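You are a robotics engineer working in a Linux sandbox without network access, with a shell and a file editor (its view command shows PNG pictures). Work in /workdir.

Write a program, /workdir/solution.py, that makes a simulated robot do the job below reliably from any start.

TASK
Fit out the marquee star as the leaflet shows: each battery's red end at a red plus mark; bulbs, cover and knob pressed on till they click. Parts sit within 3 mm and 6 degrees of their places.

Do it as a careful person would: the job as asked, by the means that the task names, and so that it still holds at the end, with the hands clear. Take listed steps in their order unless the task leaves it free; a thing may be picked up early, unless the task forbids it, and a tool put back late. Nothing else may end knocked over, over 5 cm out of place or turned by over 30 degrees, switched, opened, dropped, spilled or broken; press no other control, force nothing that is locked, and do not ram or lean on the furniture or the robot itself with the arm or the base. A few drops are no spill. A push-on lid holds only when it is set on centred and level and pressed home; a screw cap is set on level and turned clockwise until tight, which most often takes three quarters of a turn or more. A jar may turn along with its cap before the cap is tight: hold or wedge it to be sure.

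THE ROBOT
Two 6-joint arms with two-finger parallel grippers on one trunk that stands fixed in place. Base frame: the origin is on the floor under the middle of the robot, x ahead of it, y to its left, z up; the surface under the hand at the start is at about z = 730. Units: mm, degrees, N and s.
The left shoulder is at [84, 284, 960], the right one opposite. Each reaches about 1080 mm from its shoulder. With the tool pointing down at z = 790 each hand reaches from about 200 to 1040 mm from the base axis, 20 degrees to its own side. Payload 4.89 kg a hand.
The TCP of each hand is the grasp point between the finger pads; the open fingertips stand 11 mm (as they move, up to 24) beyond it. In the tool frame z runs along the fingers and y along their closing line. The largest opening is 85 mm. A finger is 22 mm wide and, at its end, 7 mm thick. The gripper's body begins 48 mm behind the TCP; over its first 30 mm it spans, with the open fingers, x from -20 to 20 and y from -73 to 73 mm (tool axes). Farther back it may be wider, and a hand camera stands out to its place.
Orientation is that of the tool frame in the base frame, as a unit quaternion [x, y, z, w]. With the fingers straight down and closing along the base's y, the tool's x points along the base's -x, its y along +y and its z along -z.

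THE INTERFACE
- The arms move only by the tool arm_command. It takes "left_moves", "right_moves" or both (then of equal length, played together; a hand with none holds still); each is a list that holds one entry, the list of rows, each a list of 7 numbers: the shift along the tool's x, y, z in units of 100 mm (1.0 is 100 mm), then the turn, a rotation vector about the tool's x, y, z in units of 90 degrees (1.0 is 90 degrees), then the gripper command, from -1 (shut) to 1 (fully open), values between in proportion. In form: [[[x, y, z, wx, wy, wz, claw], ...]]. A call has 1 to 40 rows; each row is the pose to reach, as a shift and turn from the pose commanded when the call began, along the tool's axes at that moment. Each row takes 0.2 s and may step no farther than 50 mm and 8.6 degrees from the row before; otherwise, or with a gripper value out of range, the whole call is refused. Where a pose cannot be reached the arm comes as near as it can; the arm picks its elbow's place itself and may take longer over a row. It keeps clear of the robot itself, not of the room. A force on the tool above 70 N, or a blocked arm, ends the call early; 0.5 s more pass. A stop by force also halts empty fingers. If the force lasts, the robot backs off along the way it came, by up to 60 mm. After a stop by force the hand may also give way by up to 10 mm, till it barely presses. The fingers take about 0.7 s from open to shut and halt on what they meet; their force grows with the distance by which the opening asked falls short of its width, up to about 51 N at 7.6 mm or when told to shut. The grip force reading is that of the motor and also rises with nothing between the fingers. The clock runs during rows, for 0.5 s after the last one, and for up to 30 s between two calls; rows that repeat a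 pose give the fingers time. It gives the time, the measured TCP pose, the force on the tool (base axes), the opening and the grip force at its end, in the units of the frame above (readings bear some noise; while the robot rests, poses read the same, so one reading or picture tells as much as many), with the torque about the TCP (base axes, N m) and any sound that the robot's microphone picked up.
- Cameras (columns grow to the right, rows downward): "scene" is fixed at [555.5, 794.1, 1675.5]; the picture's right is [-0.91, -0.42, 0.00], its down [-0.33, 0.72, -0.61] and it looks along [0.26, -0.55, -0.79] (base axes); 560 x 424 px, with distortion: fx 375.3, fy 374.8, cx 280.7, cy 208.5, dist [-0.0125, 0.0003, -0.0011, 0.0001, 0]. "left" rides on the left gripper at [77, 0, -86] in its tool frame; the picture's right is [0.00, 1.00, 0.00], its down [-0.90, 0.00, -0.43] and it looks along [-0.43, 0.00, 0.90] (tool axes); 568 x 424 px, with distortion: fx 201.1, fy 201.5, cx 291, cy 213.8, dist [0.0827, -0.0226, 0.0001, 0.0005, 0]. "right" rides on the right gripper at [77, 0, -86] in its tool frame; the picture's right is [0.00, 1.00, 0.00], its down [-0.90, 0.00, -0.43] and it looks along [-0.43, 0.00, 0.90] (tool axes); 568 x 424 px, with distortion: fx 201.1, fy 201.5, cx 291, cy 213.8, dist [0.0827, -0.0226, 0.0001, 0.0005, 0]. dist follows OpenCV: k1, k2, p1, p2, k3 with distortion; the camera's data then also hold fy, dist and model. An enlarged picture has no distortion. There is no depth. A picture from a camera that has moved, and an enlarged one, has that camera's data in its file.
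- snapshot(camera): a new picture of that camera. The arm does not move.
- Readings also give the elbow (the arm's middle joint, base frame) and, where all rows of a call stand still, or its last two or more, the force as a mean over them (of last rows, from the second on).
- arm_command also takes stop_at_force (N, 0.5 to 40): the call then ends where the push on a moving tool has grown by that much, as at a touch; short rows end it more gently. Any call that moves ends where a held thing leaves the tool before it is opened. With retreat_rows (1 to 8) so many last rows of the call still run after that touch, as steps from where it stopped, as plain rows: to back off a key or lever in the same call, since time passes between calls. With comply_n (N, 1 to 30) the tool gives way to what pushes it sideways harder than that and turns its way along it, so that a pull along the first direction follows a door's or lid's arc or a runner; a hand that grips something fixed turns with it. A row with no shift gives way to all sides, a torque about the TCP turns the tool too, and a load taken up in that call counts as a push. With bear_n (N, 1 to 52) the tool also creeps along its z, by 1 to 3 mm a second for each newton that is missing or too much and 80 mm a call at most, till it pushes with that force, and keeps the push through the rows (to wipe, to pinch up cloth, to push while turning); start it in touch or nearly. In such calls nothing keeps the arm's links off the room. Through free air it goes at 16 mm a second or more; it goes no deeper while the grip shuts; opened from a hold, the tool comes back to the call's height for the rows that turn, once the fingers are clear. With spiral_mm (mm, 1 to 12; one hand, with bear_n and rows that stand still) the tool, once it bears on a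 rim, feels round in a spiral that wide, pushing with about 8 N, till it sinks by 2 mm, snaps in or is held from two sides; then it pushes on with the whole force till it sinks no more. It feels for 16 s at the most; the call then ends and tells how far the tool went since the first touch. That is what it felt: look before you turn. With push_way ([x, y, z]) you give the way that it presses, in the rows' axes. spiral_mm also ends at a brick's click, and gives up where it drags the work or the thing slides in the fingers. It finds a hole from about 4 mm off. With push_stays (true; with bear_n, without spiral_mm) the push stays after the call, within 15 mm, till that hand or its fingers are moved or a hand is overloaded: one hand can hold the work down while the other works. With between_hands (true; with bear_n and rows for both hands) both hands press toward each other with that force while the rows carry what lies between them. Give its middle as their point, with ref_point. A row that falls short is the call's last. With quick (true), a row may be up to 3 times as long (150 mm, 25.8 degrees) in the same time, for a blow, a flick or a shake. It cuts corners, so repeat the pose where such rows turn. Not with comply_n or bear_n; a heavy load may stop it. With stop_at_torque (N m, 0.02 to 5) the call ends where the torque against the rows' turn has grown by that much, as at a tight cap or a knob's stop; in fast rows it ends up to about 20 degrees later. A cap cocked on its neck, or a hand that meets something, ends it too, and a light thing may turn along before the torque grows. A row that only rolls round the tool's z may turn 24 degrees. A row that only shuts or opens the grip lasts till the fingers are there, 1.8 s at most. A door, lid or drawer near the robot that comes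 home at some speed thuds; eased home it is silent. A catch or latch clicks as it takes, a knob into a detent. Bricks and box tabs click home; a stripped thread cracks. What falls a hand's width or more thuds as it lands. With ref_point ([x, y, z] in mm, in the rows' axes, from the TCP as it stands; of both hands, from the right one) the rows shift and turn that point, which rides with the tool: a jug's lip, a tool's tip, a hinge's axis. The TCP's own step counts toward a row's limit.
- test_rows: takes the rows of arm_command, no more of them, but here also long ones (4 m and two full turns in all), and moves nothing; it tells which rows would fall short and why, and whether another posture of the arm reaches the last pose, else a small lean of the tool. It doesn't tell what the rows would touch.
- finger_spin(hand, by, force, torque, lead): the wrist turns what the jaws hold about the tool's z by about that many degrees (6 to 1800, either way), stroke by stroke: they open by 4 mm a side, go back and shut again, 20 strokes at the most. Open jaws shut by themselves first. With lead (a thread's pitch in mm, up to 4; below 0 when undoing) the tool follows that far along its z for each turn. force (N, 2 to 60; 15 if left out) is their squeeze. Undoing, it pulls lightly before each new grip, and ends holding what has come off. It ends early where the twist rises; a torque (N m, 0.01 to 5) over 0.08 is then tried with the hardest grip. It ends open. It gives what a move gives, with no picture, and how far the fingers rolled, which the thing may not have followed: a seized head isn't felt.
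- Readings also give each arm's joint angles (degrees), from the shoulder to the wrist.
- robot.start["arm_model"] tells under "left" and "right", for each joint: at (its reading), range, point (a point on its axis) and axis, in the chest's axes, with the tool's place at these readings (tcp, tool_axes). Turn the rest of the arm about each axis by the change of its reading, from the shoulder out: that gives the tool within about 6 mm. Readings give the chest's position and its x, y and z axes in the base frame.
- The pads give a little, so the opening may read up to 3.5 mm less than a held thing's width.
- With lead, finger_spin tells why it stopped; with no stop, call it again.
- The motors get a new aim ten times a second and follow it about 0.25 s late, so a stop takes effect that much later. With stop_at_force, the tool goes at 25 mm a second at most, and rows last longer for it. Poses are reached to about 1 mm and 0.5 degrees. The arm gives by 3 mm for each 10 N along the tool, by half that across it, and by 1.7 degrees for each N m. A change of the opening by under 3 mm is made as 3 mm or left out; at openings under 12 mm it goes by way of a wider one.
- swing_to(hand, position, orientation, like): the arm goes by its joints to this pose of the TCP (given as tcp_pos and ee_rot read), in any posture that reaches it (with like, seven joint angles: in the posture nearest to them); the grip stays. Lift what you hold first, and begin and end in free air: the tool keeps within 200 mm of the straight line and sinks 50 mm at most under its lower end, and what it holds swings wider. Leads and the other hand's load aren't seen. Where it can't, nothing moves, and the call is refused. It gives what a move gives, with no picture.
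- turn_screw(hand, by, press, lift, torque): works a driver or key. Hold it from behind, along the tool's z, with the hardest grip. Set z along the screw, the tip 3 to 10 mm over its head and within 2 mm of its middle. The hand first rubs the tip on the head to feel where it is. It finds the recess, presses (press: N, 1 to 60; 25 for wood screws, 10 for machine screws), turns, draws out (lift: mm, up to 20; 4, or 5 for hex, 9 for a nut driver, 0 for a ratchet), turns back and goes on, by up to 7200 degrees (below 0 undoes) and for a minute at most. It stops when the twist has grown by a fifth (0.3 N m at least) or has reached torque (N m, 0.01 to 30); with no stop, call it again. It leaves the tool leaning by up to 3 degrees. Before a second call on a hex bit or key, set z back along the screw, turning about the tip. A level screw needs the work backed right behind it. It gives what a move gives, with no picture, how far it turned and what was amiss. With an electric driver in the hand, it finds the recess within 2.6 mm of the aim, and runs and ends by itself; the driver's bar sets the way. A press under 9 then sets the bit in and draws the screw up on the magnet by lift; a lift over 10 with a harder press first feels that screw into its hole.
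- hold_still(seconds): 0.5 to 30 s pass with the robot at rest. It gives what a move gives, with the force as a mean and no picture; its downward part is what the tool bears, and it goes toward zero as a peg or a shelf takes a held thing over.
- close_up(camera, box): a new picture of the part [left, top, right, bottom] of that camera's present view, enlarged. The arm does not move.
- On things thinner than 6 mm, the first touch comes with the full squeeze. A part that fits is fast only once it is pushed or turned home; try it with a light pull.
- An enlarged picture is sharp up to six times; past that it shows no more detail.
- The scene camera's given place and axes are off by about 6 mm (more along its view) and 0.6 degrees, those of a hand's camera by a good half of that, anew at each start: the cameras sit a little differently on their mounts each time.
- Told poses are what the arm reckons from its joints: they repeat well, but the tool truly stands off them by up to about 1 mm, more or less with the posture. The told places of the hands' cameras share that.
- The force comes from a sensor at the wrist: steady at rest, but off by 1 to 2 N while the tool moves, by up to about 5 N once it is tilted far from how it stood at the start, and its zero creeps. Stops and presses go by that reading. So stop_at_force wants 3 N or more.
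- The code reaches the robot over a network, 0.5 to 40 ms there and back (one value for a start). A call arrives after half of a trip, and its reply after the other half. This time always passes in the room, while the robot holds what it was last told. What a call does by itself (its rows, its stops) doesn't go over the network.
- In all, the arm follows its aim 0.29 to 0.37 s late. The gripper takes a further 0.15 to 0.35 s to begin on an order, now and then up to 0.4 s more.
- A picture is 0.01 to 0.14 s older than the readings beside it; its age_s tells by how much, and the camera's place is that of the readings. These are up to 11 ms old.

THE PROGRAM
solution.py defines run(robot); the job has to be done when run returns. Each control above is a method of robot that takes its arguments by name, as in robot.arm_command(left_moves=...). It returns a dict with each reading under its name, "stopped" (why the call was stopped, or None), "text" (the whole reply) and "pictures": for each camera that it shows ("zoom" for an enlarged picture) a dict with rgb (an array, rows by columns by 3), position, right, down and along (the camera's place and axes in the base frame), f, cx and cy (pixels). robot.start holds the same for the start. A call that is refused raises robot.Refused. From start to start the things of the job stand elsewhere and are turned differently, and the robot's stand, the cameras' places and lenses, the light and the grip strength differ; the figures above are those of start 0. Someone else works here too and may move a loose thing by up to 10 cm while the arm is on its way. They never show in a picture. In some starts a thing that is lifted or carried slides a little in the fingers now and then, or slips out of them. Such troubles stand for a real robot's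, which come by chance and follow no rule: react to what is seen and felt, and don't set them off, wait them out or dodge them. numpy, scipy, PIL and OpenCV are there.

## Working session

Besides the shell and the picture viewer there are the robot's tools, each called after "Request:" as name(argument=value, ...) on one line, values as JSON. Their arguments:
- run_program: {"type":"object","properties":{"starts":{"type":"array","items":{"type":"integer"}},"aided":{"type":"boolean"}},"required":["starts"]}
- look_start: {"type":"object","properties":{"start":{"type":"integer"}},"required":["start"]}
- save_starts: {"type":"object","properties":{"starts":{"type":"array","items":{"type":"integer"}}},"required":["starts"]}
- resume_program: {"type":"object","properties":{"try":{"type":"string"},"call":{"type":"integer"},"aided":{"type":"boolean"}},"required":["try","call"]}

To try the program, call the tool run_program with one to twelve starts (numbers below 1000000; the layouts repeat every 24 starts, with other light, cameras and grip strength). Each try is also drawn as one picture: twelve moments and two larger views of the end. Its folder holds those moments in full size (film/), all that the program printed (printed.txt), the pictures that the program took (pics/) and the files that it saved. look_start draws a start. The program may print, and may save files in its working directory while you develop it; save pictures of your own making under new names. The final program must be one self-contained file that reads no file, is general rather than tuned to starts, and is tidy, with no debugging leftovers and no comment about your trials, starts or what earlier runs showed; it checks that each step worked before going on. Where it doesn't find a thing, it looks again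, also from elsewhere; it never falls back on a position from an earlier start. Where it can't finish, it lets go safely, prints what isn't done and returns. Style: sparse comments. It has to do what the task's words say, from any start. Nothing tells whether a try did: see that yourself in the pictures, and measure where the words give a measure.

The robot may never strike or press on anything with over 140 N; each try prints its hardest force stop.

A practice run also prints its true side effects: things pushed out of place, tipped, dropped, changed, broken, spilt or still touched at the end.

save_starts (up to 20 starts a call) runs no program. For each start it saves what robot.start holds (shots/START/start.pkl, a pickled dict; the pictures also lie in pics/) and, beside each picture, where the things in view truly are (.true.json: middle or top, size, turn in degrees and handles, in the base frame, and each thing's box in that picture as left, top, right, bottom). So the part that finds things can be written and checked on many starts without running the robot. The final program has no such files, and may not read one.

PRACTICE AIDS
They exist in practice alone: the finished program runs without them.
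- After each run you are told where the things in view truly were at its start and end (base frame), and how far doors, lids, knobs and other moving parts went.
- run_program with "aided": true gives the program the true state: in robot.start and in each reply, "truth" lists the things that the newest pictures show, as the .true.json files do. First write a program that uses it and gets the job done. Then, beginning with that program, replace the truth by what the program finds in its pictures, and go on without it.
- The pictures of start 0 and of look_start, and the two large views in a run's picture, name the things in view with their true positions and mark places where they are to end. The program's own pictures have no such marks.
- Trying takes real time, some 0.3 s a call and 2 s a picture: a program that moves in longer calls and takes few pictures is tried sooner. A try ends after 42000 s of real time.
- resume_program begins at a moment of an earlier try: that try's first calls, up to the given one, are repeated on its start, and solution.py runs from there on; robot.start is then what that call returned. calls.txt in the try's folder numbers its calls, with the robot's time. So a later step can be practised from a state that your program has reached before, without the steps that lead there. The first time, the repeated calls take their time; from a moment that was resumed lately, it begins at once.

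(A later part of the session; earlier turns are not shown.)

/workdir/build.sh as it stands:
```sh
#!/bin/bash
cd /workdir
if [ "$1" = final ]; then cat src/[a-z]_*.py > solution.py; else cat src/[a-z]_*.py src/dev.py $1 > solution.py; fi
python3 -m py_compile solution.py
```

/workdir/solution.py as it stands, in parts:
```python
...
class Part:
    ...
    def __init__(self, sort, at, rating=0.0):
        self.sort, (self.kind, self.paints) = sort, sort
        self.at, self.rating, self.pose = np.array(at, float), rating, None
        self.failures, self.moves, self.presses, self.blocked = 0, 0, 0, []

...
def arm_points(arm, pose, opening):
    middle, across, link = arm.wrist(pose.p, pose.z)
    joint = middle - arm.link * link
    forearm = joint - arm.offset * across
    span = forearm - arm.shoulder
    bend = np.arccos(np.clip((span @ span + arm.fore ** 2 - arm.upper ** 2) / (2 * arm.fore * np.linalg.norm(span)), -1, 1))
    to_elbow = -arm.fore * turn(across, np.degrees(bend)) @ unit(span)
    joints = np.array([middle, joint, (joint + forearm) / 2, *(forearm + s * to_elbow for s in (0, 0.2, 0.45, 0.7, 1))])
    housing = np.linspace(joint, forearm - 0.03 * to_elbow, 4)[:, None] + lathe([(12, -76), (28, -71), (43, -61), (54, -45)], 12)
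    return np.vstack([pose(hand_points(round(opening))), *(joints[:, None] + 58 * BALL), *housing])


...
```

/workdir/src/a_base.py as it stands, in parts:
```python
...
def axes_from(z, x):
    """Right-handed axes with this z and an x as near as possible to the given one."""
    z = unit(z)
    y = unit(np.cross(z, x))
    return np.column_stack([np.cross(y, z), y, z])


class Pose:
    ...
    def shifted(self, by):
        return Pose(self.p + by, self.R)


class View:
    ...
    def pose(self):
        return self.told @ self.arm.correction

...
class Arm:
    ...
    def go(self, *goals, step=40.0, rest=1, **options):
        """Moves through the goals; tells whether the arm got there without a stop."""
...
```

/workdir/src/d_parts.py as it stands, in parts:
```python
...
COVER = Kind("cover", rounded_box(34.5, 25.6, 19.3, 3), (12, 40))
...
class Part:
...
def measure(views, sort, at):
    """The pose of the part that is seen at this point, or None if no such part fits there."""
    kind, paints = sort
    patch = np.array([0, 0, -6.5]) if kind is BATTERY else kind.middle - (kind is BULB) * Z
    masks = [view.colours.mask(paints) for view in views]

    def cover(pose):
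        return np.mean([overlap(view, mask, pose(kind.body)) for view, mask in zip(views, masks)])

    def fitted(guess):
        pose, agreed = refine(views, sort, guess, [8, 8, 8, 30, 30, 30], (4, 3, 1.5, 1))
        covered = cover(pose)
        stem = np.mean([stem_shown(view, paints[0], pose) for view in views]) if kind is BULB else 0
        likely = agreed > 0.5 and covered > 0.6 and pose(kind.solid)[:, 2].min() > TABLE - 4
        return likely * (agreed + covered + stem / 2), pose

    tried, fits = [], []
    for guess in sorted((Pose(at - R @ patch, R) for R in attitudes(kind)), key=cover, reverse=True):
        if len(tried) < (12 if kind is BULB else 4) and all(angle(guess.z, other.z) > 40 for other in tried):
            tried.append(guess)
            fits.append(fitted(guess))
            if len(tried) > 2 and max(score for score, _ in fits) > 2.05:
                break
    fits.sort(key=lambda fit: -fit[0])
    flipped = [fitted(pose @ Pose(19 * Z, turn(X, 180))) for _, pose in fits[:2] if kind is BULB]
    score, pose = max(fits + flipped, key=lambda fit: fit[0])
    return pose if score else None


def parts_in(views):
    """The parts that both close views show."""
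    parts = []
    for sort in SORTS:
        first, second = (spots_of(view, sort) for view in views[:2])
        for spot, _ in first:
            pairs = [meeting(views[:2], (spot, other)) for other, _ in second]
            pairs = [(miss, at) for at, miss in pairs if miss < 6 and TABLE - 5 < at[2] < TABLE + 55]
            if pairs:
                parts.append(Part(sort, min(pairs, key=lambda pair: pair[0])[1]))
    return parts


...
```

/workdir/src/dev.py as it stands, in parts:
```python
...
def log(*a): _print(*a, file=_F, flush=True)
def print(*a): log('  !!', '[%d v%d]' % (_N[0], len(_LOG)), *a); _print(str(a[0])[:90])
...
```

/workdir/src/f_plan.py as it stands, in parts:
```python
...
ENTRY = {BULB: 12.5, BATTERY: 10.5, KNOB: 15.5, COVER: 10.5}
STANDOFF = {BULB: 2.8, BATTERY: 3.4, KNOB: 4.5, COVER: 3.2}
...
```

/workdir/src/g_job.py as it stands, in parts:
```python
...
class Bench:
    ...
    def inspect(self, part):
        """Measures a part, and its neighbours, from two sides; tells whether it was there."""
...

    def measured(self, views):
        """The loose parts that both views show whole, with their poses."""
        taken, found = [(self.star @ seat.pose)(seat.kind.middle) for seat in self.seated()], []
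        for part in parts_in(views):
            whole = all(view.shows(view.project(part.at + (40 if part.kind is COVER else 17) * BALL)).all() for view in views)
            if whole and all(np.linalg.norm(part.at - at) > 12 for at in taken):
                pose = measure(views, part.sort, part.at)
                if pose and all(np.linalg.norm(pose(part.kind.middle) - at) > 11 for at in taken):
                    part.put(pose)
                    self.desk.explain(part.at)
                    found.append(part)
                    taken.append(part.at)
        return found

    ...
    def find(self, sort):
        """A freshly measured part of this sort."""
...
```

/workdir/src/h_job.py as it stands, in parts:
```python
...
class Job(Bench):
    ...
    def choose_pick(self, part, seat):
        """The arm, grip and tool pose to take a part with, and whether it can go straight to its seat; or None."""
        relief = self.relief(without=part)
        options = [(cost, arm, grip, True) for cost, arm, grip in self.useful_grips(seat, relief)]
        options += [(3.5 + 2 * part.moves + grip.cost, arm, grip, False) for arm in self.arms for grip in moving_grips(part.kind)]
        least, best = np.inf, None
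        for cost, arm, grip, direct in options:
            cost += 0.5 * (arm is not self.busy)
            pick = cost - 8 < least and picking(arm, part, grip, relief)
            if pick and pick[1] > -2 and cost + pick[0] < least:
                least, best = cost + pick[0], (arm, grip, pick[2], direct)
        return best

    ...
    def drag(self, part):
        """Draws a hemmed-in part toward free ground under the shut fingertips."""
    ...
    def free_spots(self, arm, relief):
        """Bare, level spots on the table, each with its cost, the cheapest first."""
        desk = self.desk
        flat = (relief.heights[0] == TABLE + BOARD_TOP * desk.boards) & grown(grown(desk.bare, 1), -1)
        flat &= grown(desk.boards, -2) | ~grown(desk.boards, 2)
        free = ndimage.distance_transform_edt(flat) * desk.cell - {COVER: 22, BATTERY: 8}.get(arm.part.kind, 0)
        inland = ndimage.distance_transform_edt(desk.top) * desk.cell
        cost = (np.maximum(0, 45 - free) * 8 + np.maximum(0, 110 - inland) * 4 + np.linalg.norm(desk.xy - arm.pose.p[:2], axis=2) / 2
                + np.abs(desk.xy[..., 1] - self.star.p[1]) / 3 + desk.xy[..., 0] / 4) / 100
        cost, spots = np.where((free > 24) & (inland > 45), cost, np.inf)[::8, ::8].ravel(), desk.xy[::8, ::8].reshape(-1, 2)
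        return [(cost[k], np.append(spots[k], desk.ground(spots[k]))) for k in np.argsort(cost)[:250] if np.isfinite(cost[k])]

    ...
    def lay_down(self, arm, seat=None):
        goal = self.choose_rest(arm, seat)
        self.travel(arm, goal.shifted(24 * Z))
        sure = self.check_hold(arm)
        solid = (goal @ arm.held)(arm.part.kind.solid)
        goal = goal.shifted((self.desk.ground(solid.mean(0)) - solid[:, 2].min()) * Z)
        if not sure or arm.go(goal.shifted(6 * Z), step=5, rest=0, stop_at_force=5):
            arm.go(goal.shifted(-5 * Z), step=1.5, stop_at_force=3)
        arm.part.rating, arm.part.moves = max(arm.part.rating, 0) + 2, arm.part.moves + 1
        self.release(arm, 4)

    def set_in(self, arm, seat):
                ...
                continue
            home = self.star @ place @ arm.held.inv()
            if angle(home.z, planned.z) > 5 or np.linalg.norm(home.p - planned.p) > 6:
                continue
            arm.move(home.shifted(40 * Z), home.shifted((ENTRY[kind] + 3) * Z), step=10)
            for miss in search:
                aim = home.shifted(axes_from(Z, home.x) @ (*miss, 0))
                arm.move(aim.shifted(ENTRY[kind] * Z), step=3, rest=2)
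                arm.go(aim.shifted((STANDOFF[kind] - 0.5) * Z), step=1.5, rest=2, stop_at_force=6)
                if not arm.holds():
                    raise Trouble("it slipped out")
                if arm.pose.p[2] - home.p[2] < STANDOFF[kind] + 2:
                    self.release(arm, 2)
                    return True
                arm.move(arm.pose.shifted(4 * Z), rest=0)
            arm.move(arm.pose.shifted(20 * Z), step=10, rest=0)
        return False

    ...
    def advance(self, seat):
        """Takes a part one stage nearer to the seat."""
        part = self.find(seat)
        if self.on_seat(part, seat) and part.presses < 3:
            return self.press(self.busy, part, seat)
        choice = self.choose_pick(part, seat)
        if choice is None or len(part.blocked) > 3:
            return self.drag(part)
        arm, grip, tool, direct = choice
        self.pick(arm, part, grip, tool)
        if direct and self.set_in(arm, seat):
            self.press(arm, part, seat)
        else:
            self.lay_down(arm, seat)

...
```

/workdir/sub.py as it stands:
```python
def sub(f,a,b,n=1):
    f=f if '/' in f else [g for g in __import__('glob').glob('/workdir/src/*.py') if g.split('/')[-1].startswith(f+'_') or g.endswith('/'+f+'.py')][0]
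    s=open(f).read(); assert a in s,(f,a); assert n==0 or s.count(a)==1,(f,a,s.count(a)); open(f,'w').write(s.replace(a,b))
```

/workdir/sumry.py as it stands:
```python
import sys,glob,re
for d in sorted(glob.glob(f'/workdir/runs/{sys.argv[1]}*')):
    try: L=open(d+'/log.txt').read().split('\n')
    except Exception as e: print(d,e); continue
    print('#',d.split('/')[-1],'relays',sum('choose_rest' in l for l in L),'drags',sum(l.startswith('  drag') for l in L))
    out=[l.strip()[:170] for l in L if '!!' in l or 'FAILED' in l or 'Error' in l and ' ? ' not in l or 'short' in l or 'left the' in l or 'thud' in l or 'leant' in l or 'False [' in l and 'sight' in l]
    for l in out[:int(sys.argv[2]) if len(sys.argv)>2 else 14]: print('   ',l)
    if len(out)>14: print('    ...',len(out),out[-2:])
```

View /tmp/a.png

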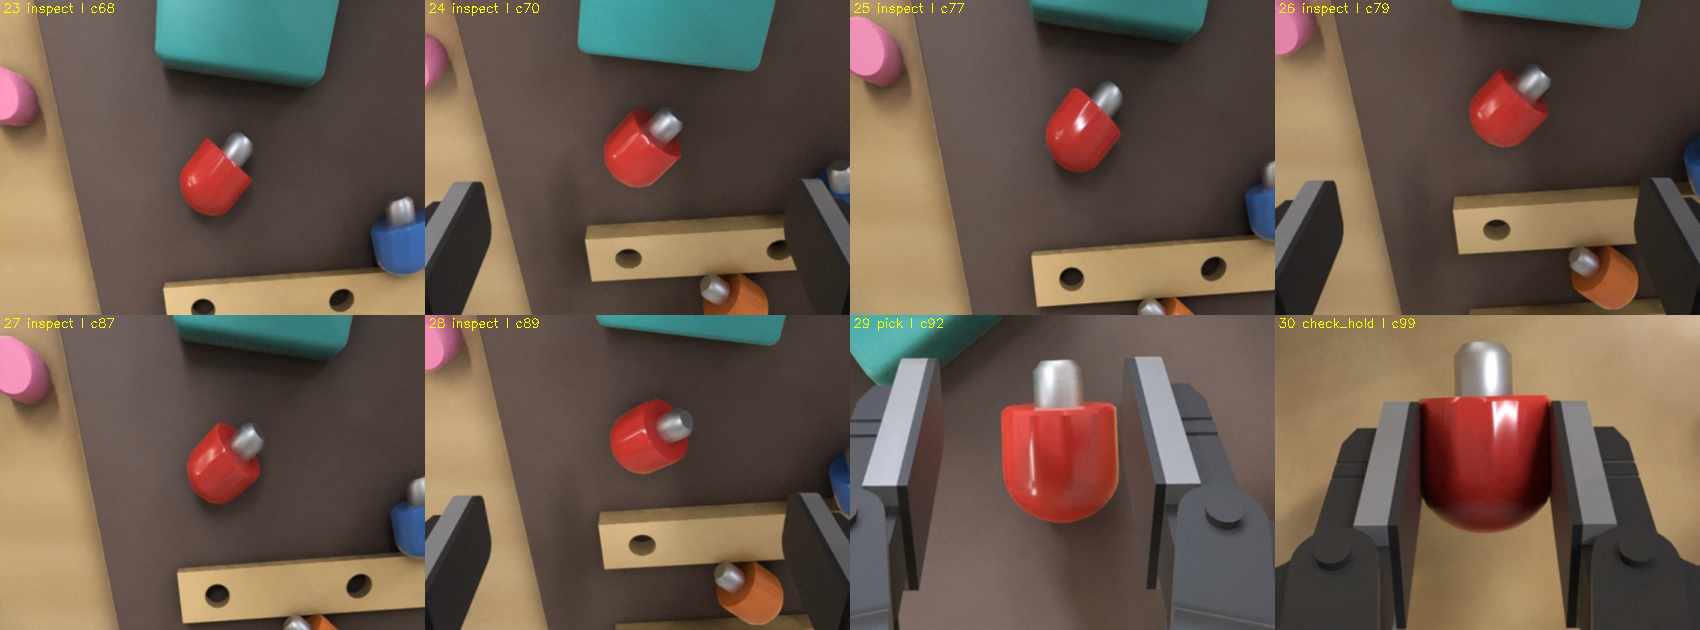

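```bash
cd /workdir && cat > /tmp/e.py <<'E'
from sub import sub
sub('d', '''def parts_in(views):''', '''def levelled(kind, pose):
    """A round part that seems to lie nearly level does lie level."""
    if kind is COVER or abs(pose.z[2]) > 0.07:
        return pose
    R = axes_from(pose.z * (1, 1, 0), pose.x)
    return Pose(pose(kind.middle) - R @ kind.middle, R)


def parts_in(views):''')
sub('d', '    return pose if score else None\n', '    return levelled(kind, pose) if score else None\n')
sub('d', '''        self.failures, self.moves, self.presses, self.blocked = 0, 0, 0, []''', '''        self.failures, self.presses, self.blocked, self.rests = 0, 0, [], []''')
sub('h', '2 * part.moves', '2 * len(part.rests)')
sub('h', '''        arm.part.rating, arm.part.moves = max(arm.part.rating, 0) + 2, arm.part.moves + 1
''', '''        arm.part.rating = max(arm.part.rating, 0) + 2
        arm.part.rests.append(goal.p[:2])
''')
sub('h', '''        cost, spots = np.where(''', '''        cost += sum(4 * (np.linalg.norm(desk.xy - rest, axis=2) < 55) for rest in arm.part.rests)
        cost, spots = np.where(''')
sub('h', '''        if choice is None or len(part.blocked) > 3:
            return self.drag(part)
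''', '''        if choice is None or len(part.blocked) > 3:
            return None if self.inspect_vague(part.at, 80) else self.drag(part)
''')
sub('g', '''    def measured(self, views):''', '''    def inspect_vague(self, point, radius):
        """Measures the nearest part about this point whose pose is not known yet; tells whether there was one."""
        vague = [p for p in self.parts if not (p.pose or p.failures) and np.linalg.norm(p.at - point) < radius]
        if vague:
            self.sought = min(vague, key=lambda p: np.linalg.norm(p.at - point))
            self.inspect(self.sought)
        return bool(vague)

    def measured(self, views):''')
sub('h', '''        part = self.find(seat)
''', '''        for cover in [part for part in self.parts if part.kind is COVER and seat.kind is not COVER]:
            self.inspect_vague(cover.at, 1)
        part = self.find(seat)
''')
sub('h', '''                arm.go(aim.shifted((STANDOFF[kind] - 0.5) * Z), step=1.5, rest=2, stop_at_force=6)
''', '''                arm.go(aim.shifted((STANDOFF[kind] - 0.5) * Z), step=1.5, rest=2, stop_at_force=6)
                if STANDOFF[kind] + 2 < arm.pose.p[2] - home.p[2] < ENTRY[kind] - 5.5:
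                    arm.go(aim.shifted((STANDOFF[kind] - 2) * Z), step=1.5, rest=2, stop_at_force=12)
''')
sub('e', '[(12, -76), (28, -71), (43, -61), (54, -45)]', '[(12, -74), (28, -69), (43, -59), (54, -44)]')
E
PYTHONPATH=. python3 /tmp/e.py; grep -n "def advance" -A22 src/h_job.py; grep -n "moves" src/[a-h]_*.py
```

```text
240:    def advance(self, seat):
241-        """Takes a part one stage nearer to the seat."""
242-        for cover in [part for part in self.parts if part.kind is COVER and seat.kind is not COVER]:
243-            self.inspect_vague(cover.at, 1)
244-        part = self.find(seat)
245-        if self.on_seat(part, seat) and part.presses < 3:
246-            return self.press(self.busy, part, seat)
247-        choice = self.choose_pick(part, seat)
248-        if choice is None or len(part.blocked) > 3:
249-            return None if self.inspect_vague(part.at, 80) else self.drag(part)
250-        arm, grip, tool, direct = choice
251-        self.pick(arm, part, grip, tool)
252-        if direct and self.set_in(arm, seat):
253-            self.press(arm, part, seat)
254-        else:
255-            self.lay_down(arm, seat)
256-
257-    def recover(self):
258-        """Gets the working hand empty and into free air."""
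259-        arm = self.busy
260-        if arm.part:
261-            arm.command([arm.pose] * 3)
262-        if arm.part and not arm.holds():
src/a_base.py:209:        return self.read(self.robot.arm_command(**{self.side + "_moves": [rows]}, **options))
```

```bash
cd /workdir && cat > /tmp/e.py <<'E'
from sub import sub
sub('g', '''    def inspect_vague(self, point, radius):
        """Measures the nearest part about this point whose pose is not known yet; tells whether there was one."""
        vague = [p for p in self.parts if not (p.pose or p.failures) and np.linalg.norm(p.at - point) < radius]
        if vague:
            self.sought = min(vague, key=lambda p: np.linalg.norm(p.at - point))
            self.inspect(self.sought)
        return bool(vague)
''', '''    def inspect_vague(self, parts):
        """Measures one of these parts whose pose is not known yet; tells whether there was one."""
        vague = [part for part in parts if not (part.pose or part.failures)]
        if vague:
            self.sought = vague[0]
            self.inspect(self.sought)
        return bool(vague)
''')
sub('h', '''        for cover in [part for part in self.parts if part.kind is COVER and seat.kind is not COVER]:
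            self.inspect_vague(cover.at, 1)
''', '''        self.inspect_vague(p for p in self.parts if p.kind is COVER and p.rating > -3 and seat.kind is not COVER)
''')
sub('h', '''            return None if self.inspect_vague(part.at, 80) else self.drag(part)
''', '''            if not self.inspect_vague(p for p in self.parts if np.linalg.norm(p.at - part.at) < 80):
                self.drag(part)
            return
''')
sub('h', '''                arm.go(aim.shifted((STANDOFF[kind] - 0.5) * Z), step=1.5, rest=2, stop_at_force=6)
                if STANDOFF[kind] + 2 < arm.pose.p[2] - home.p[2] < ENTRY[kind] - 5.5:
                    arm.go(aim.shifted((STANDOFF[kind] - 2) * Z), step=1.5, rest=2, stop_at_force=12)
''', '''                for force in (6, 12):
                    arm.go(aim.shifted((STANDOFF[kind] - 0.5) * Z), step=1.5, rest=2, stop_at_force=force)
                    height = arm.pose.p[2] - home.p[2]
                    if not STANDOFF[kind] + 2 < height < ENTRY[kind] - 5.5:
                        break
''')
sub('h', '''                if arm.pose.p[2] - home.p[2] < STANDOFF[kind] + 2:''', '''                if height < STANDOFF[kind] + 2:''')
E
PYTHONPATH=. python3 /tmp/e.py; ./build.sh
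```

```text
(no output)
```

Request:
run_program(starts=[44,48,49,50,51,52,56,57])

```text
start 44: the program ran to its end; ended at 1223 s after 646 calls; force stops 0; side effects: none; picture: runs/039_start44/film.png
truly, at the start (base frame, mm): marquee star middle [899.0, 50.0, 747.0], turned -90.0 degrees; star battery middle [799.0, -195.0, 750.0], turned -90.0 degrees; star battery middle [799.0, -300.0, 750.0], turned -90.0 degrees; marquee bulb middle [838.0, -360.0, 753.0], turned 43.0 degrees; marquee bulb middle [858.0, 416.0, 753.0], turned -100.0 degrees; marquee bulb middle [903.0, -335.0, 753.0], turned -148.0 degrees; marquee bulb middle [919.0, 180.0, 745.0], turned 64.0 degrees; marquee bulb middle [964.0, -143.0, 753.0], turned 47.0 degrees; marquee bulb middle [928.0, 421.0, 753.0], turned -15.0 degrees; marquee bulb middle [850.0, -184.0, 753.0], turned 149.0 degrees; marquee bulb middle [867.0, 534.0, 744.0], turned -50.0 degrees; marquee bulb middle [1051.0, -356.0, 745.0], turned 117.0 degrees; marquee bulb middle [929.0, 313.0, 753.0], turned -51.0 degrees; marquee bulb middle [1005.0, 292.0, 753.0], turned -31.0 degrees; battery cover middle [743.0, 315.0, 748.0], turned -127.0 degrees; dimmer knob middle [882.0, 229.0, 748.0], turned 25.0 degrees
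truly, at the end (base frame, mm): marquee star middle [900.0, 50.0, 747.0], turned -90.0 degrees; marquee bulb middle [912.0, 50.0, 761.0], turned 105.0 degrees; marquee bulb middle [1012.0, 50.0, 761.0], turned 66.0 degrees; marquee bulb middle [928.0, 3.0, 761.0], turned 126.0 degrees; marquee bulb middle [872.0, 21.0, 761.0], turned -125.0 degrees; marquee bulb middle [872.0, 80.0, 761.0], turned 64.0 degrees; marquee bulb middle [943.0, 145.0, 761.0], turned 89.0 degrees; marquee bulb middle [962.0, 50.0, 761.0], turned -90.0 degrees; marquee bulb middle [943.0, -45.0, 761.0], turned 127.0 degrees; marquee bulb middle [832.0, -9.0, 761.0], turned -61.0 degrees; marquee bulb middle [831.0, 109.0, 761.0], turned 125.0 degrees; marquee bulb middle [928.0, 98.0, 761.0], turned 61.0 degrees; battery cover middle [772.0, 85.0, 762.0], turned -90.0 degrees; dimmer knob middle [772.0, -5.0, 761.0], turned 19.0 degrees; jute bag middle [311.0, 618.0, 655.0]
inner red bulb: stopped in row 5 (right hand): the held thing left the tool; the commanded
The star is fitted out.
real 1314 cpu 93 views 146

start 48: the program ran to its end; ended at 1198 s after 624 calls; force stops 0; side effects: none; picture: runs/039_start48/film.png
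truly, at the start (base frame, mm): marquee star middle [799.0, 100.0, 747.0], turned -90.0 degrees; star battery middle [699.0, -145.0, 750.0], turned -90.0 degrees; star battery middle [699.0, -250.0, 750.0], turned -90.0 degrees; marquee bulb middle [861.0, -367.0, 744.0], turned -36.0 degrees; marquee bulb middle [831.0, 485.0, 753.0], turned -111.0 degrees; marquee bulb middle [785.0, -135.0, 758.0], turned -90.0 degrees; marquee bulb middle [906.0, 545.0, 753.0], turned -37.0 degrees; marquee bulb middle [865.0, -135.0, 758.0], turned -90.0 degrees; marquee bulb middle [740.0, 413.0, 753.0], turned -111.0 degrees; marquee bulb middle [784.0, -265.0, 753.0], turned 46.0 degrees; marquee bulb middle [741.0, 622.0, 744.0], turned 125.0 degrees; marquee bulb middle [979.0, -325.0, 744.0], turned -6.0 degrees; marquee bulb middle [740.0, 367.0, 753.0], turned 149.0 degrees; marquee bulb middle [884.0, 221.0, 744.0], turned 60.0 degrees; battery cover middle [665.0, 344.0, 748.0], turned 25.0 degrees; dimmer knob middle [627.0, 267.0, 741.0], turned 125.0 degrees
truly, at the end (base frame, mm): marquee star middle [799.0, 100.0, 747.0], turned -90.0 degrees; marquee bulb middle [812.0, 100.0, 761.0], turned 90.0 degrees; marquee bulb middle [912.0, 99.0, 761.0], turned 89.0 degrees; marquee bulb middle [827.0, 52.0, 761.0], turned -139.0 degrees; marquee bulb middle [730.0, 41.0, 761.0], turned -163.0 degrees; marquee bulb middle [771.0, 129.0, 761.0], turned -65.0 degrees; marquee bulb middle [827.0, 147.0, 761.0], turned 100.0 degrees; marquee bulb middle [862.0, 99.0, 761.0], turned 86.0 degrees; marquee bulb middle [842.0, 4.0, 761.0], turned 23.0 degrees; marquee bulb middle [771.0, 70.0, 761.0], turned -62.0 degrees; marquee bulb middle [731.0, 159.0, 761.0],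 turned 75.0 degrees; marquee bulb middle [843.0, 194.0, 761.0], turned -151.0 degrees; battery cover middle [672.0, 135.0, 762.0], turned 90.0 degrees; dimmer knob middle [671.0, 45.0, 761.0], turned -15.0 degrees
The star is fitted out.
real 1316 cpu 110 views 143

start 49: the program ran to its end; ended at 1259 s after 662 calls; force stops 0; side effects: none; picture: runs/039_start49/film.png
truly, at the start (base frame, mm): marquee star middle [801.0, 104.0, 747.0], turned -93.0 degrees; star battery middle [699.0, -145.0, 750.0], turned -90.0 degrees; star battery middle [699.0, -250.0, 750.0], turned -90.0 degrees; marquee bulb middle [900.0, -213.0, 753.0], turned -130.0 degrees; marquee bulb middle [703.0, 430.0, 753.0], turned -177.0 degrees; marquee bulb middle [820.0, -142.0, 753.0], turned 145.0 degrees; marquee bulb middle [790.0, 565.0, 744.0], turned 77.0 degrees; marquee bulb middle [865.0, -96.0, 753.0], turned -9.0 degrees; marquee bulb middle [760.0, 461.0, 753.0], turned -100.0 degrees; marquee bulb middle [821.0, -267.0, 753.0], turned -165.0 degrees; marquee bulb middle [962.0, 392.0, 744.0], turned 25.0 degrees; marquee bulb middle [914.0, -275.0, 753.0], turned -62.0 degrees; marquee bulb middle [738.0, 377.0, 753.0], turned 31.0 degrees; marquee bulb middle [942.0, 327.0, 744.0], turned -150.0 degrees; battery cover middle [631.0, 316.0, 747.0], turned -151.0 degrees; dimmer knob middle [625.0, 496.0, 741.0], turned 94.0 degrees
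truly, at the end (base frame, mm): marquee star middle [801.0, 104.0, 747.0], turned -93.0 degrees; marquee bulb middle [813.0, 103.0, 761.0], turned 91.0 degrees; marquee bulb middle [863.0, 100.0, 761.0], turned 89.0 degrees; marquee bulb middle [826.0, 55.0, 761.0], turned 48.0 degrees; marquee bulb middle [729.0, 49.0, 761.0], turned 42.0 degrees; marquee bulb middle [775.0, 135.0, 761.0], turned 90.0 degrees; marquee bulb middle [850.0, 196.0, 761.0], turned 54.0 degrees; marquee bulb middle [913.0, 97.0, 761.0], turned 138.0 degrees; marquee bulb middle [838.0, 6.0, 761.0], turned 113.0 degrees; marquee bulb middle [771.0, 76.0, 761.0], turned 91.0 degrees; marquee bulb middle [736.0, 167.0, 761.0], turned 127.0 degrees; marquee bulb middle [832.0, 150.0, 761.0], turned 134.0 degrees; battery cover middle [676.0, 147.0, 762.0], turned -94.0 degrees; dimmer knob middle [670.0, 57.0, 761.0], turned -107.0 degrees
The star is fitted out.
real 1468 cpu 137 views 149

start 50: the program ran to its end; ended at 1165 s after 588 calls; force stops 0; side effects: none; picture: runs/039_start50/film.png
truly, at the start (base frame, mm): marquee star middle [844.0, 105.0, 747.0], turned -93.0 degrees; star battery middle [729.0, -138.0, 750.0], turned -92.0 degrees; star battery middle [725.0, -243.0, 750.0], turned -92.0 degrees; marquee bulb middle [806.0, -360.0, 744.0], turned 44.0 degrees; marquee bulb middle [846.0, 489.0, 758.0], turned -90.0 degrees; marquee bulb middle [774.0, -133.0, 753.0], turned -90.0 degrees; marquee bulb middle [851.0, 574.0, 744.0], turned -52.0 degrees; marquee bulb middle [999.0, -132.0, 744.0], turned -12.0 degrees; marquee bulb middle [847.0, 414.0, 758.0], turned -90.0 degrees; marquee bulb middle [761.0, -274.0, 753.0], turned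 89.0 degrees; marquee bulb middle [959.0, 565.0, 744.0], turned 80.0 degrees; marquee bulb middle [922.0, -224.0, 753.0], turned 62.0 degrees; marquee bulb middle [817.0, 336.0, 753.0], turned 146.0 degrees; marquee bulb middle [953.0, 309.0, 753.0], turned 8.0 degrees; battery cover middle [705.0, 355.0, 748.0], turned -119.0 degrees; dimmer knob middle [712.0, 488.0, 748.0], turned 38.0 degrees
truly, at the end (base frame, mm): marquee star middle [844.0, 104.0, 747.0], turned -93.0 degrees; marquee bulb middle [856.0, 103.0, 761.0], turned 90.0 degrees; marquee bulb middle [906.0, 100.0, 761.0], turned 6.0 degrees; marquee bulb middle [869.0, 55.0, 761.0], turned 111.0 degrees; marquee bulb middle [772.0, 49.0, 761.0], turned 78.0 degrees; marquee bulb middle [779.0, 167.0, 761.0], turned 126.0 degrees; marquee bulb middle [893.0, 196.0, 761.0], turned 149.0 degrees; marquee bulb middle [956.0, 97.0, 761.0], turned 82.0 degrees; marquee bulb middle [882.0, 6.0, 761.0], turned 126.0 degrees; marquee bulb middle [814.0, 76.0, 761.0], turned 91.0 degrees; marquee bulb middle [818.0, 135.0, 761.0], turned 90.0 degrees; marquee bulb middle [875.0, 150.0, 761.0], turned 126.0 degrees; battery cover middle [719.0, 147.0, 762.0], turned -94.0 degrees; dimmer knob middle [713.0, 57.0, 761.0], turned 15.0 degrees
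The star is fitted out.
real 1277 cpu 98 views 133

start 51: the program ran to its end; ended at 1327 s after 673 calls; force stops 0; side effects: none; picture: runs/039_start51/film.png
truly, at the start (base frame, mm): marquee star middle [799.0, 50.0, 747.0], turned -90.0 degrees; star battery middle [693.0, -197.0, 750.0], turned -94.0 degrees; star battery middle [686.0, -302.0, 750.0], turned -94.0 degrees; marquee bulb middle [849.0, -438.0, 744.0], turned -86.0 degrees; marquee bulb middle [749.0, 420.0, 753.0], turned -44.0 degrees; marquee bulb middle [816.0, -207.0, 753.0], turned 167.0 degrees; marquee bulb middle [613.0, 356.0, 744.0], turned -179.0 degrees; marquee bulb middle [948.0, -133.0, 744.0], turned -1.0 degrees; marquee bulb middle [736.0, 336.0, 753.0], turned -72.0 degrees; marquee bulb middle [809.0, -262.0, 753.0], turned 179.0 degrees; marquee bulb middle [839.0, 526.0, 745.0], turned -175.0 degrees; marquee bulb middle [1017.0, -360.0, 744.0], turned -46.0 degrees; marquee bulb middle [784.0, 338.0, 753.0], turned -92.0 degrees; marquee bulb middle [882.0, 228.0, 753.0], turned -144.0 degrees; battery cover middle [642.0, 276.0, 745.0], turned -105.0 degrees; dimmer knob middle [822.0, 254.0, 748.0], turned 18.0 degrees
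truly, at the end (base frame, mm): marquee star middle [800.0, 50.0, 747.0], turned -90.0 degrees; marquee bulb middle [812.0, 50.0, 761.0], turned -142.0 degrees; marquee bulb middle [912.0, 50.0, 761.0], turned 89.0 degrees; marquee bulb middle [827.0, 2.0, 761.0], turned 114.0 degrees; marquee bulb middle [772.0, 21.0, 761.0], turned 90.0 degrees; marquee bulb middle [772.0, 79.0, 761.0], turned 150.0 degrees; marquee bulb middle [843.0, 145.0, 761.0], turned 54.0 degrees; marquee bulb middle [862.0, 50.0, 761.0], turned 90.0 degrees; marquee bulb middle [843.0, -45.0, 761.0], turned -155.0 degrees; marquee bulb middle [731.0, -9.0, 761.0], turned 94.0 degrees; marquee bulb middle [731.0, 109.0, 761.0], turned 126.0 degrees; marquee bulb middle [827.0, 98.0, 761.0], turned 137.0 degrees; battery cover middle [672.0, 85.0, 762.0], turned -90.0 degrees; dimmer knob middle [672.0, -5.0, 761.0], turned -161.0 degrees
near battery: stopped in row 5 (right hand): the held thing left the tool; the commanded p
The star is fitted out.
real 1598 cpu 133 views 157

start 52: the program ran to its end; ended at 1298 s after 672 calls; force stops 0; side effects: none; picture: runs/039_start52/film.png
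truly, at the start (base frame, mm): marquee star middle [799.0, 50.0, 747.0], turned -90.0 degrees; star battery middle [688.0, -210.0, 750.0], turned -89.0 degrees; star battery middle [689.0, -315.0, 750.0], turned -89.0 degrees; marquee bulb middle [929.0, -467.0, 746.0], turned -104.0 degrees; marquee bulb middle [723.0, 373.0, 753.0], turned -31.0 degrees; marquee bulb middle [784.0, -322.0, 753.0], turned 168.0 degrees; marquee bulb middle [946.0, 425.0, 744.0], turned -155.0 degrees; marquee bulb middle [880.0, -170.0, 753.0], turned -175.0 degrees; marquee bulb middle [816.0, 414.0, 753.0], turned -38.0 degrees; marquee bulb middle [725.0, -210.0, 753.0], turned -92.0 degrees; marquee bulb middle [640.0, 497.0, 753.0], turned -50.0 degrees; marquee bulb middle [935.0, -342.0, 744.0], turned -149.0 degrees; marquee bulb middle [746.0, 424.0, 753.0], turned 165.0 degrees; marquee bulb middle [954.0, 308.0, 744.0], turned 168.0 degrees; battery cover middle [627.0, 341.0, 747.0], turned -171.0 degrees; dimmer knob middle [681.0, 220.0, 739.0], turned -47.0 degrees
truly, at the end (base frame, mm): marquee star middle [799.0, 50.0, 747.0], turned -90.0 degrees; marquee bulb middle [811.0, 49.0, 761.0], turned 12.0 degrees; marquee bulb middle [911.0, 49.0, 761.0], turned 117.0 degrees; marquee bulb middle [842.0, -46.0, 761.0], turned 84.0 degrees; marquee bulb middle [730.0, -9.0, 761.0], turned -163.0 degrees; marquee bulb middle [771.0, 79.0, 761.0], turned 101.0 degrees; marquee bulb middle [827.0, 97.0, 761.0], turned 126.0 degrees; marquee bulb middle [861.0, 49.0, 761.0], turned 90.0 degrees; marquee bulb middle [827.0, 2.0, 761.0], turned 125.0 degrees; marquee bulb middle [771.0, 20.0, 761.0], turned 90.0 degrees; marquee bulb middle [731.0, 109.0, 761.0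], turned -172.0 degrees; marquee bulb middle [842.0, 144.0, 761.0], turned -75.0 degrees; battery cover middle [671.0, 85.0, 762.0], turned -90.0 degrees; dimmer knob middle [671.0, -5.0, 761.0], turned -136.0 degrees
The star is fitted out.
real 1536 cpu 123 views 158

start 56: the program ran to its end; ended at 1170 s after 614 calls; force stops 0; side effects: none; picture: runs/039_start56/film.png
truly, at the start (base frame, mm): marquee star middle [899.0, 7.0, 747.0], turned -93.0 degrees; star battery middle [779.0, -235.0, 750.0], turned -94.0 degrees; star battery middle [773.0, -340.0, 750.0], turned -94.0 degrees; marquee bulb middle [891.0, -465.0, 744.0], turned 92.0 degrees; marquee bulb middle [936.0, 305.0, 754.0], turned -89.0 degrees; marquee bulb middle [908.0, -362.0, 753.0], turned -49.0 degrees; marquee bulb middle [977.0, 434.0, 753.0], turned -91.0 degrees; marquee bulb middle [1023.0, -158.0, 744.0], turned 66.0 degrees; marquee bulb middle [885.0, 310.0, 758.0], turned -90.0 degrees; marquee bulb middle [837.0, -370.0, 753.0], turned -150.0 degrees; marquee bulb middle [718.0, 217.0, 744.0], turned 68.0 degrees; marquee bulb middle [1084.0, -325.0, 744.0], turned -148.0 degrees; marquee bulb middle [885.0, 235.0, 758.0], turned -90.0 degrees; marquee bulb middle [1046.0, 207.0, 744.0], turned 35.0 degrees; battery cover middle [793.0, 377.0, 748.0], turned 50.0 degrees; dimmer knob middle [715.0, 279.0, 741.0], turned -97.0 degrees
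truly, at the end (base frame, mm): marquee star middle [899.0, 7.0, 747.0], turned -93.0 degrees; marquee bulb middle [912.0, 6.0, 761.0], turned -23.0 degrees; marquee bulb middle [962.0, 4.0, 761.0], turned 90.0 degrees; marquee bulb middle [925.0, -42.0, 761.0], turned 126.0 degrees; marquee bulb middle [828.0, -49.0, 761.0], turned -163.0 degrees; marquee bulb middle [873.0, 38.0, 761.0], turned -116.0 degrees; marquee bulb middle [929.0, 53.0, 761.0], turned 31.0 degrees; marquee bulb middle [1012.0, 2.0, 761.0], turned 103.0 degrees; marquee bulb middle [938.0, -90.0, 761.0], turned 127.0 degrees; marquee bulb middle [870.0, -21.0, 761.0], turned 30.0 degrees; marquee bulb middle [834.0, 69.0, 761.0], turned -55.0 degrees; marquee bulb middle [947.0, 100.0, 761.0], turned -74.0 degrees; battery cover middle [774.0, 48.0, 762.0], turned 87.0 degrees; dimmer knob middle [769.0, -42.0, 761.0], turned 15.0 degrees; jute bag middle [311.0, 568.0, 655.0]
The star is fitted out.
real 1267 cpu 85 views 138

start 57: the program ran to its end; ended at 1380 s after 727 calls; force stops 0; side effects: none; picture: runs/039_start57/film.png
truly, at the start (base frame, mm): marquee star middle [830.0, 111.0, 747.0], turned -87.0 degrees; star battery middle [722.0, -174.0, 750.0], turned -85.0 degrees; star battery middle [732.0, -278.0, 750.0], turned -85.0 degrees; marquee bulb middle [782.0, -340.0, 753.0], turned 99.0 degrees; marquee bulb middle [874.0, 475.0, 753.0], turned 137.0 degrees; marquee bulb middle [768.0, -239.0, 753.0], turned 132.0 degrees; marquee bulb middle [1108.0, 374.0, 744.0], turned 150.0 degrees; marquee bulb middle [1012.0, -129.0, 744.0], turned -175.0 degrees; marquee bulb middle [785.0, 356.0, 753.0], turned -84.0 degrees; marquee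 bulb middle [837.0, -226.0, 754.0], turned 95.0 degrees; marquee bulb middle [808.0, 537.0, 753.0], turned -123.0 degrees; marquee bulb middle [970.0, -300.0, 744.0], turned 137.0 degrees; marquee bulb middle [835.0, 335.0, 758.0], turned -90.0 degrees; marquee bulb middle [1008.0, 300.0, 744.0], turned -85.0 degrees; battery cover middle [721.0, 426.0, 748.0], turned -17.0 degrees; dimmer knob middle [672.0, 289.0, 739.0], turned -132.0 degrees
truly, at the end (base frame, mm): marquee star middle [830.0, 110.0, 747.0], turned -87.0 degrees; marquee bulb middle [842.0, 111.0, 761.0], turned 90.0 degrees; marquee bulb middle [942.0, 116.0, 761.0], turned 99.0 degrees; marquee bulb middle [860.0, 64.0, 761.0], turned 137.0 degrees; marquee bulb middle [765.0, 48.0, 761.0], turned -85.0 degrees; marquee bulb middle [759.0, 166.0, 761.0], turned -54.0 degrees; marquee bulb middle [868.0, 208.0, 761.0], turned 54.0 degrees; marquee bulb middle [892.0, 114.0, 761.0], turned 89.0 degrees; marquee bulb middle [878.0, 18.0, 761.0], turned 135.0 degrees; marquee bulb middle [803.0, 80.0, 761.0], turned 90.0 degrees; marquee bulb middle [801.0, 138.0, 761.0], turned -161.0 degrees; marquee bulb middle [855.0, 159.0, 761.0], turned 138.0 degrees; battery cover middle [701.0, 139.0, 762.0], turned -87.0 degrees; dimmer knob middle [705.0, 49.0, 761.0], turned -117.0 degrees
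The star is fitted out.
real 1464 cpu 119 views 170
```

```bash
cd /workdir; cp -r src src_039; python3 sumry.py 039 | grep -v "fitted out\|real " | cut -c1-150; cat > near.py <<'E'
import glob,re,sys
for d in sorted(sum((glob.glob(f'runs/{r}_*') for r in sys.argv[1:]),[])):
    seat='';n={};picks={};rooms=[];cl=[]
    for l in open(d+'/log.txt'):
        if l.startswith('=='): seat=l.split('[')[0][3:-1]
        m=re.search(r'\] set_in \[(.*?)\]',l)
        if m and float(m[1].split()[-1])<12: n[seat]=n.get(seat,0)+1
        if 'choose_pick' in l:
            picks[seat]=picks.get(seat,0)+1
            m=re.findall(r'float64\((.*?)\)',l)
            if m and float(m[-1])<1.5: rooms.append(m[-1])
        m=re.search(r'bear (\d+) h (\S+).*snap',l)
        if m and m[1]!='24': cl.append(m[1])
        m=re.search(r'\] pick \[(.*?)\]',l)
        if m and 1.3<float(m[1].split()[-1])<30: print('   pick stop',seat,m[1])
    print(d[5:],'searches',{k:v for k,v in n.items() if v>1},'picks',{k:v for k,v in picks.items() if v>2},'tight',rooms,'hard clicks',len(cl),max(cl,default=''))
E
python3 near.py 039 038 034
```

```text
# 039_start44 relays 11 drags 0
    [100] lay_down [-1.1  0.2 34.8] F[ 0.4  0.6 -0.1] ['stopped in row 5 (right hand): the held thing left the tool; the commanded pose is now the mea
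    !! [100 v33] inner red bulb: stopped in row 5 (right hand): the held thing left the tool; the commanded pose is now the measured one
    [645] t=1217 recover ['left hand out of reach, approached as far as the arm can: row 4 (row 4: joint 3 at its end (1 is at the shoulder); short by
# 039_start48 relays 10 drags 0
# 039_start49 relays 12 drags 0
# 039_start50 relays 9 drags 0
# 039_start51 relays 11 drags 0
    inspect v23 FAILED ('yellow',) [ 847. -434.  751.]
    [570] t=1137 pick ['stopped in row 5 (right hand): the held thing left the tool; the commanded pose is now the measured one']
    !! [570 v135] near battery: stopped in row 5 (right hand): the held thing left the tool; the commanded pose is now the measured one
# 039_start52 relays 8 drags 0
    inspect v78 FAILED ('green',) [ 785. -317.  751.]
# 039_start56 relays 9 drags 2
# 039_start57 relays 11 drags 4
034_start19 searches {'outer purple bulb': 4, 'cover': 2} picks {'outer orange bulb': 3} tight ['0.6'] hard clicks 6 36
   pick stop near battery -0.  -0.1  1.7
034_start20 searches {'inner purple bulb': 2} picks {'inner blue bulb': 4, 'outer red bulb': 4, 'outer blue bulb': 3, 'outer green bulb': 5, 'far battery': 4, 'near battery': 6} tight ['1.0', '0.8', '1.0'] hard clicks 5 36
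034_start21 searches {'cover': 3} picks {'outer red bulb': 3} tight [] hard clicks 9 36
034_start22 searches {'inner green bulb': 9, 'cover': 2} picks {'middle yellow bulb': 3, 'outer red bulb': 3} tight [] hard clicks 4 36
034_start23 searches {'outer purple bulb': 3, 'cover': 2} picks {} tight [] hard clicks 4 36
   pick stop inner blue bulb 0.4 0.2 2.6
034_start29 searches {'inner green bulb': 2, 'outer green bulb': 2, 'near battery': 3, 'cover': 12} picks {'outer green bulb': 3, 'knob': 4} tight ['0.1'] hard clicks 5 36
034_start30 searches {'cover': 2} picks {} tight ['1.0'] hard clicks 5 36
034_start34 searches {'inner orange bulb': 3} picks {'inner blue bulb': 3, 'outer purple bulb': 3} tight [] hard clicks 7 36
038_start109 searches {'outer red bulb': 2, 'outer blue bulb': 2, 'outer green bulb': 23, 'far battery': 2, 'cover': 12} picks {'middle yellow bulb': 3, 'outer green bulb': 3, 'knob': 3} tight ['1.0'] hard clicks 6 36
038_start127 searches {} picks {'inner red bulb': 4} tight ['1.0'] hard clicks 7 36
038_start139 searches {'cover': 3} picks {'middle yellow bulb': 3} tight [] hard clicks 7 36
038_start20 searches {'cover': 29} picks {'inner blue bulb': 3, 'outer blue bulb': 3} tight ['1.0', '1.0'] hard clicks 5 36
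038_start29 searches {'outer red bulb': 2, 'outer purple bulb': 2, 'outer green bulb': 2, 'cover': 20} picks {'outer green bulb': 3} tight [] hard clicks 5 36
038_start44 searches {} picks {'middle yellow bulb': 4, 'inner red bulb': 3, 'inner blue bulb': 20} tight ['1.0'] hard clicks 4 36
039_start44 searches {'inner red bulb': 4, 'outer purple bulb': 2, 'cover': 2} picks {'inner red bulb': 3} tight ['1.0', '-1.8'] hard clicks 7 36
039_start48 searches {'inner green bulb': 3} picks {'inner orange bulb': 3} tight ['1.0'] hard clicks 7 36
039_start49 searches {'outer red bulb': 7, 'cover': 3} picks {'outer green bulb': 3} tight [] hard clicks 9 36
039_start50 searches {} picks {'outer red bulb': 3} tight [] hard clicks 6 36
039_start51 searches {} picks {'outer green bulb': 3} tight [] hard clicks 4 36
039_start52 searches {'knob': 2, 'cover': 12} picks {} tight ['1.0', '1.3'] hard clicks 5 36
039_start56 searches {} picks {'outer blue bulb': 4} tight ['-0.7'] hard clicks 5 36
039_start57 searches {'knob': 2, 'cover': 2} picks {'outer purple bulb': 7} tight ['1.2'] hard clicks 5 36
```

```bash
cd /workdir && for r in 038_start20 039_start52 034_start29; do echo "# $r"; sed -n '/== cover/,$p' runs/$r/log.txt | sed 's/np.float64//g; s/array//g; s/\[.hardest.*//' | grep -v "hardest\|^ *\[[0-9]*\] t=" | cut -c1-110 | awk '/set_in/{sub(/.*set_in /,""); sub(/ F.*/,""); printf "%s", $0; next} {print ""; printf "%s ", $0}' | head -18; echo; done; grep -h -B4 " drag v" runs/039_start5[67]/log.txt | grep "choose_pick\|drag\|bear" | sed 's/np.float64//g; s/array//g' | cut -c1-120
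```

```text
# 038_start20

== cover [call 618, view 139] 
  choose_pick v142 [742. 315. 749.] [-0. -0.  1.] ('left', True, ([ 0.,  0., -1.]), (-7.8), (17.0)) 
    [627] pick [0.4 0.2 0.1] F[1.  0.3 0.2]  
  pick v143 [-0.3 -0.3  0.2] 99.2 51.2 
  check_hold v144 [ 0.3  0.   0.3 -0.  -1.  -0. ] 88.0 51.2 
  track_star v145 [-0.7  0.1 -0.  -0. ] 89.8 167 [-0.1  0.2  7. ]
  check_hold v146 [-0.1  0.   0.1 -0.  -0.1  0. ] 94.2 51.2 
  track_star v147 [0.1 0.2 0.  0. ] 86.3 157 [0.5 0.1 6.8][ 0.1 -1.1  8.2][-0.1  1.8  6.4][ 1.5 -0.   7.7][-1.3 -0.4  8.1][ 0.9 -0.9  7.9][-0.8  0.9  8.1][-1.1 -1.1  8. ][1.6 1.4 7.7]
  check_hold v148 [-0.   0.   0.  -0.  -0.2  0. ] 91.9 51.2 
  track_star v149 [ 0.2 -0.1  0.  -0. ] 88.5 161 [-0.3  0.8  6.5][ 0.1 -1.5  8.1][-0.4  1.2  6.5][1.4 0.1 8. ][-1.9  0.2  7.8][ 1.1 -1.4  7.8][-1.   1.2  8. ][-0.6 -1.3  7.8][0.9 1.  7.5]
  check_hold v150 [ 0.   0.  -0.  -0.  -0.1  0. ] 92.9 50.9 
  track_star v151 [0.  0.1 0.1 0. ] 86.9 159 [ 0.3 -0.   6.8][-0.2 -1.2  8.4][0.5 1.4 6.4][ 1.3 -0.5  8.1][-1.4 -0.   8.5][ 1.7 -1.3  8.2][-1.2  0.9  8.2][-1.4 -1.3  8.3][1.6 1.1 8.1]
  choose_rest v151 [793. 396. 768.] [-0.02 -0.   -1.  ] -9.7 
    [735] lay_down [ 0.4  0.2 23.6] F[0.7 0.2 0.1]  
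  check_hold v152 [ 0.2 -0.  -0.3 -0.   0.1 -0. ] 96.5 50.9 
    [737] lay_down [ 0.1 -0.7  6.3] F[ 0.7 -0.4  0.3]  
    [738] lay_down [0.2 0.7 1.2] F[0.4 0.6 0.9]  

# 039_start52

== cover [call 598, view 147] 
  choose_pick v149 [627. 342. 747.] [-0.23 -0.    0.97] ('left', True, ([ 0.23,  0.  , -0.97]), (-7.5), (13.0) 
    [607] pick [ 0.1 -0.7  0. ] F[-0.6 -1.3 -0.6]  
  pick v150 [-0.3 -0.   0.2] 97.5 50.7 
  check_hold v151 [ 0.3 -0.   0.2  0.  -0.2  0. ] 85.9 50.7 
  track_star v152 [-0.1 -0.3  0.1 -0.1] 88.2 164 [-0.2  0.3  6.8]
  check_hold v153 [ 0.  0.  0.  0. -0. -0.] 92.5 50.7 
  track_star v154 [-0.2 -0.1  0.1 -0. ] 88.0 162 [0.2 0.1 6.8][-0.3 -1.4  8.2][-0.   1.   6.6][ 1.4 -0.   8.2][-1.1 -0.2  7.7][ 1.2 -1.4  8.6][-1.1  1.1  8. ][-1.1 -1.3  8.3][1.1 0.9 7.9]
  check_hold v155 [-0.   0.   0.   0.  -0.1  0. ] 92.5 50.7 
  track_star v156 [-0.  -0.1  0.   0. ] 88.1 163 [-0.1  0.2  6.4][-0.4 -1.   3. ]
    [663] touch [0.7 0.3 0.6] F[-0.5 -1.7  0.6]  
    [664] bear 24 h -0.7 F[-7.3  1.  23.4] ['heard: snap'] 
  sight_star v157 True [-2.1  0.2  0.1  0. ] 85.4 [811.88  50.19 730.1 ] -0.25247946945503524 
  !! [672 v158] The star is fitted out. 
  !! [672 v158] real 1536 cpu 123 views 158 
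# 034_start29

== cover [call 615, view 137] 
  choose_pick v139 [654. 304. 748.] [-0.01  0.01  1.  ] ('left', True, ([ 0.01, -0.01, -1.  ]), (-7.3), (17.0) 
    [624] pick [-0.3 -0.5 -0.4] F[-0.5  1.   0.9]  
  pick v140 [-0.1 -0.5  0.1] 95.0 50.9 
  check_hold v141 [ 0.1  0.1 -0.1 -0.  -1.7  0. ] 90.5 50.9 
  track_star v142 [ 0.2 -0.1  0.  -0.1] 89.3 167 [-0.   0.   6.8]
  check_hold v143 [-0.   0.  -0.1  0.  -0.3 -0. ] 90.4 50.9 
  track_star v144 [-0.1  0.  -0.1 -0.1] 88.0 161 [-0.2  0.6  6.3][ 0.  -1.8  7.8][0.  1.8 6.4][ 1.2 -0.8  7.4][-1.2  0.1  7.7][ 1.8 -1.8  8. ][-1.4  0.9  7.5][-0.7 -1.4  7.8][1.2 1.5 7.4]
  check_hold v145 [-0.   0.  -0.   0.  -0.2 -0. ] 88.6 50.9 
  track_star v146 [-0.1 -0.  -0.1 -0. ] 89.1 163 [0.2 0.3 7.9][-0.  -1.1  2.9]
    [680] touch [-0.   0.3 -0.9] F[0.8 0.9 2.3]  
  sight_star v147 True [ 0.2 -1.1 -0.5  0.1] 80.4 [806.19 100.91 729.46] -1.038742896842664 
  !! [689 v148] The star is fitted out. 
  !! [689 v148] real 1531 cpu 124 views 148 
  choose_pick v81 [1050.  203.  743.] [ 0.58 -0.81  0.  ] None
    [341] bear 4 h 0.0 F[ 1.  -1.7  2.1] 
  drag v81 [-0.97  0.26  0.  ]
  choose_pick v83 [1040.  201.  743.] [ 0.55 -0.84 -0.  ] None
    [351] bear 4 h 0.0 F[ 0.4 -1.7  1.7] 
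  drag v83 [-0.87  0.5   0.  ]
  choose_pick v116 [1106.  369.  744.] [-0.53 -0.85  0.  ] None
    [471] bear 4 h 0.0 F[ 3.6 -0.9 -0.3] 
  drag v116 [-1.  0.  0.]
  choose_pick v120 [1106.  371.  744.] [-0.45 -0.9   0.  ] None
    [487] bear 4 h 0.0 F[ 3.8 -0.9 -0.2] 
  drag v120 [-1.  0.  0.]
  choose_pick v122 [1094.  369.  743.] [-0.3  -0.86 -0.41] None
    [499] bear 4 h 0.0 F[ 3.7 -1.  -0.6] 
  drag v122 [-1.  0.  0.]
  choose_pick v124 [1088.  371.  743.] [-0.09 -0.81 -0.59] None
    [510] bear 4 h 0.0 F[ 3.7 -0.8 -0.6] 
  drag v124 [-1.  0.  0.]
```

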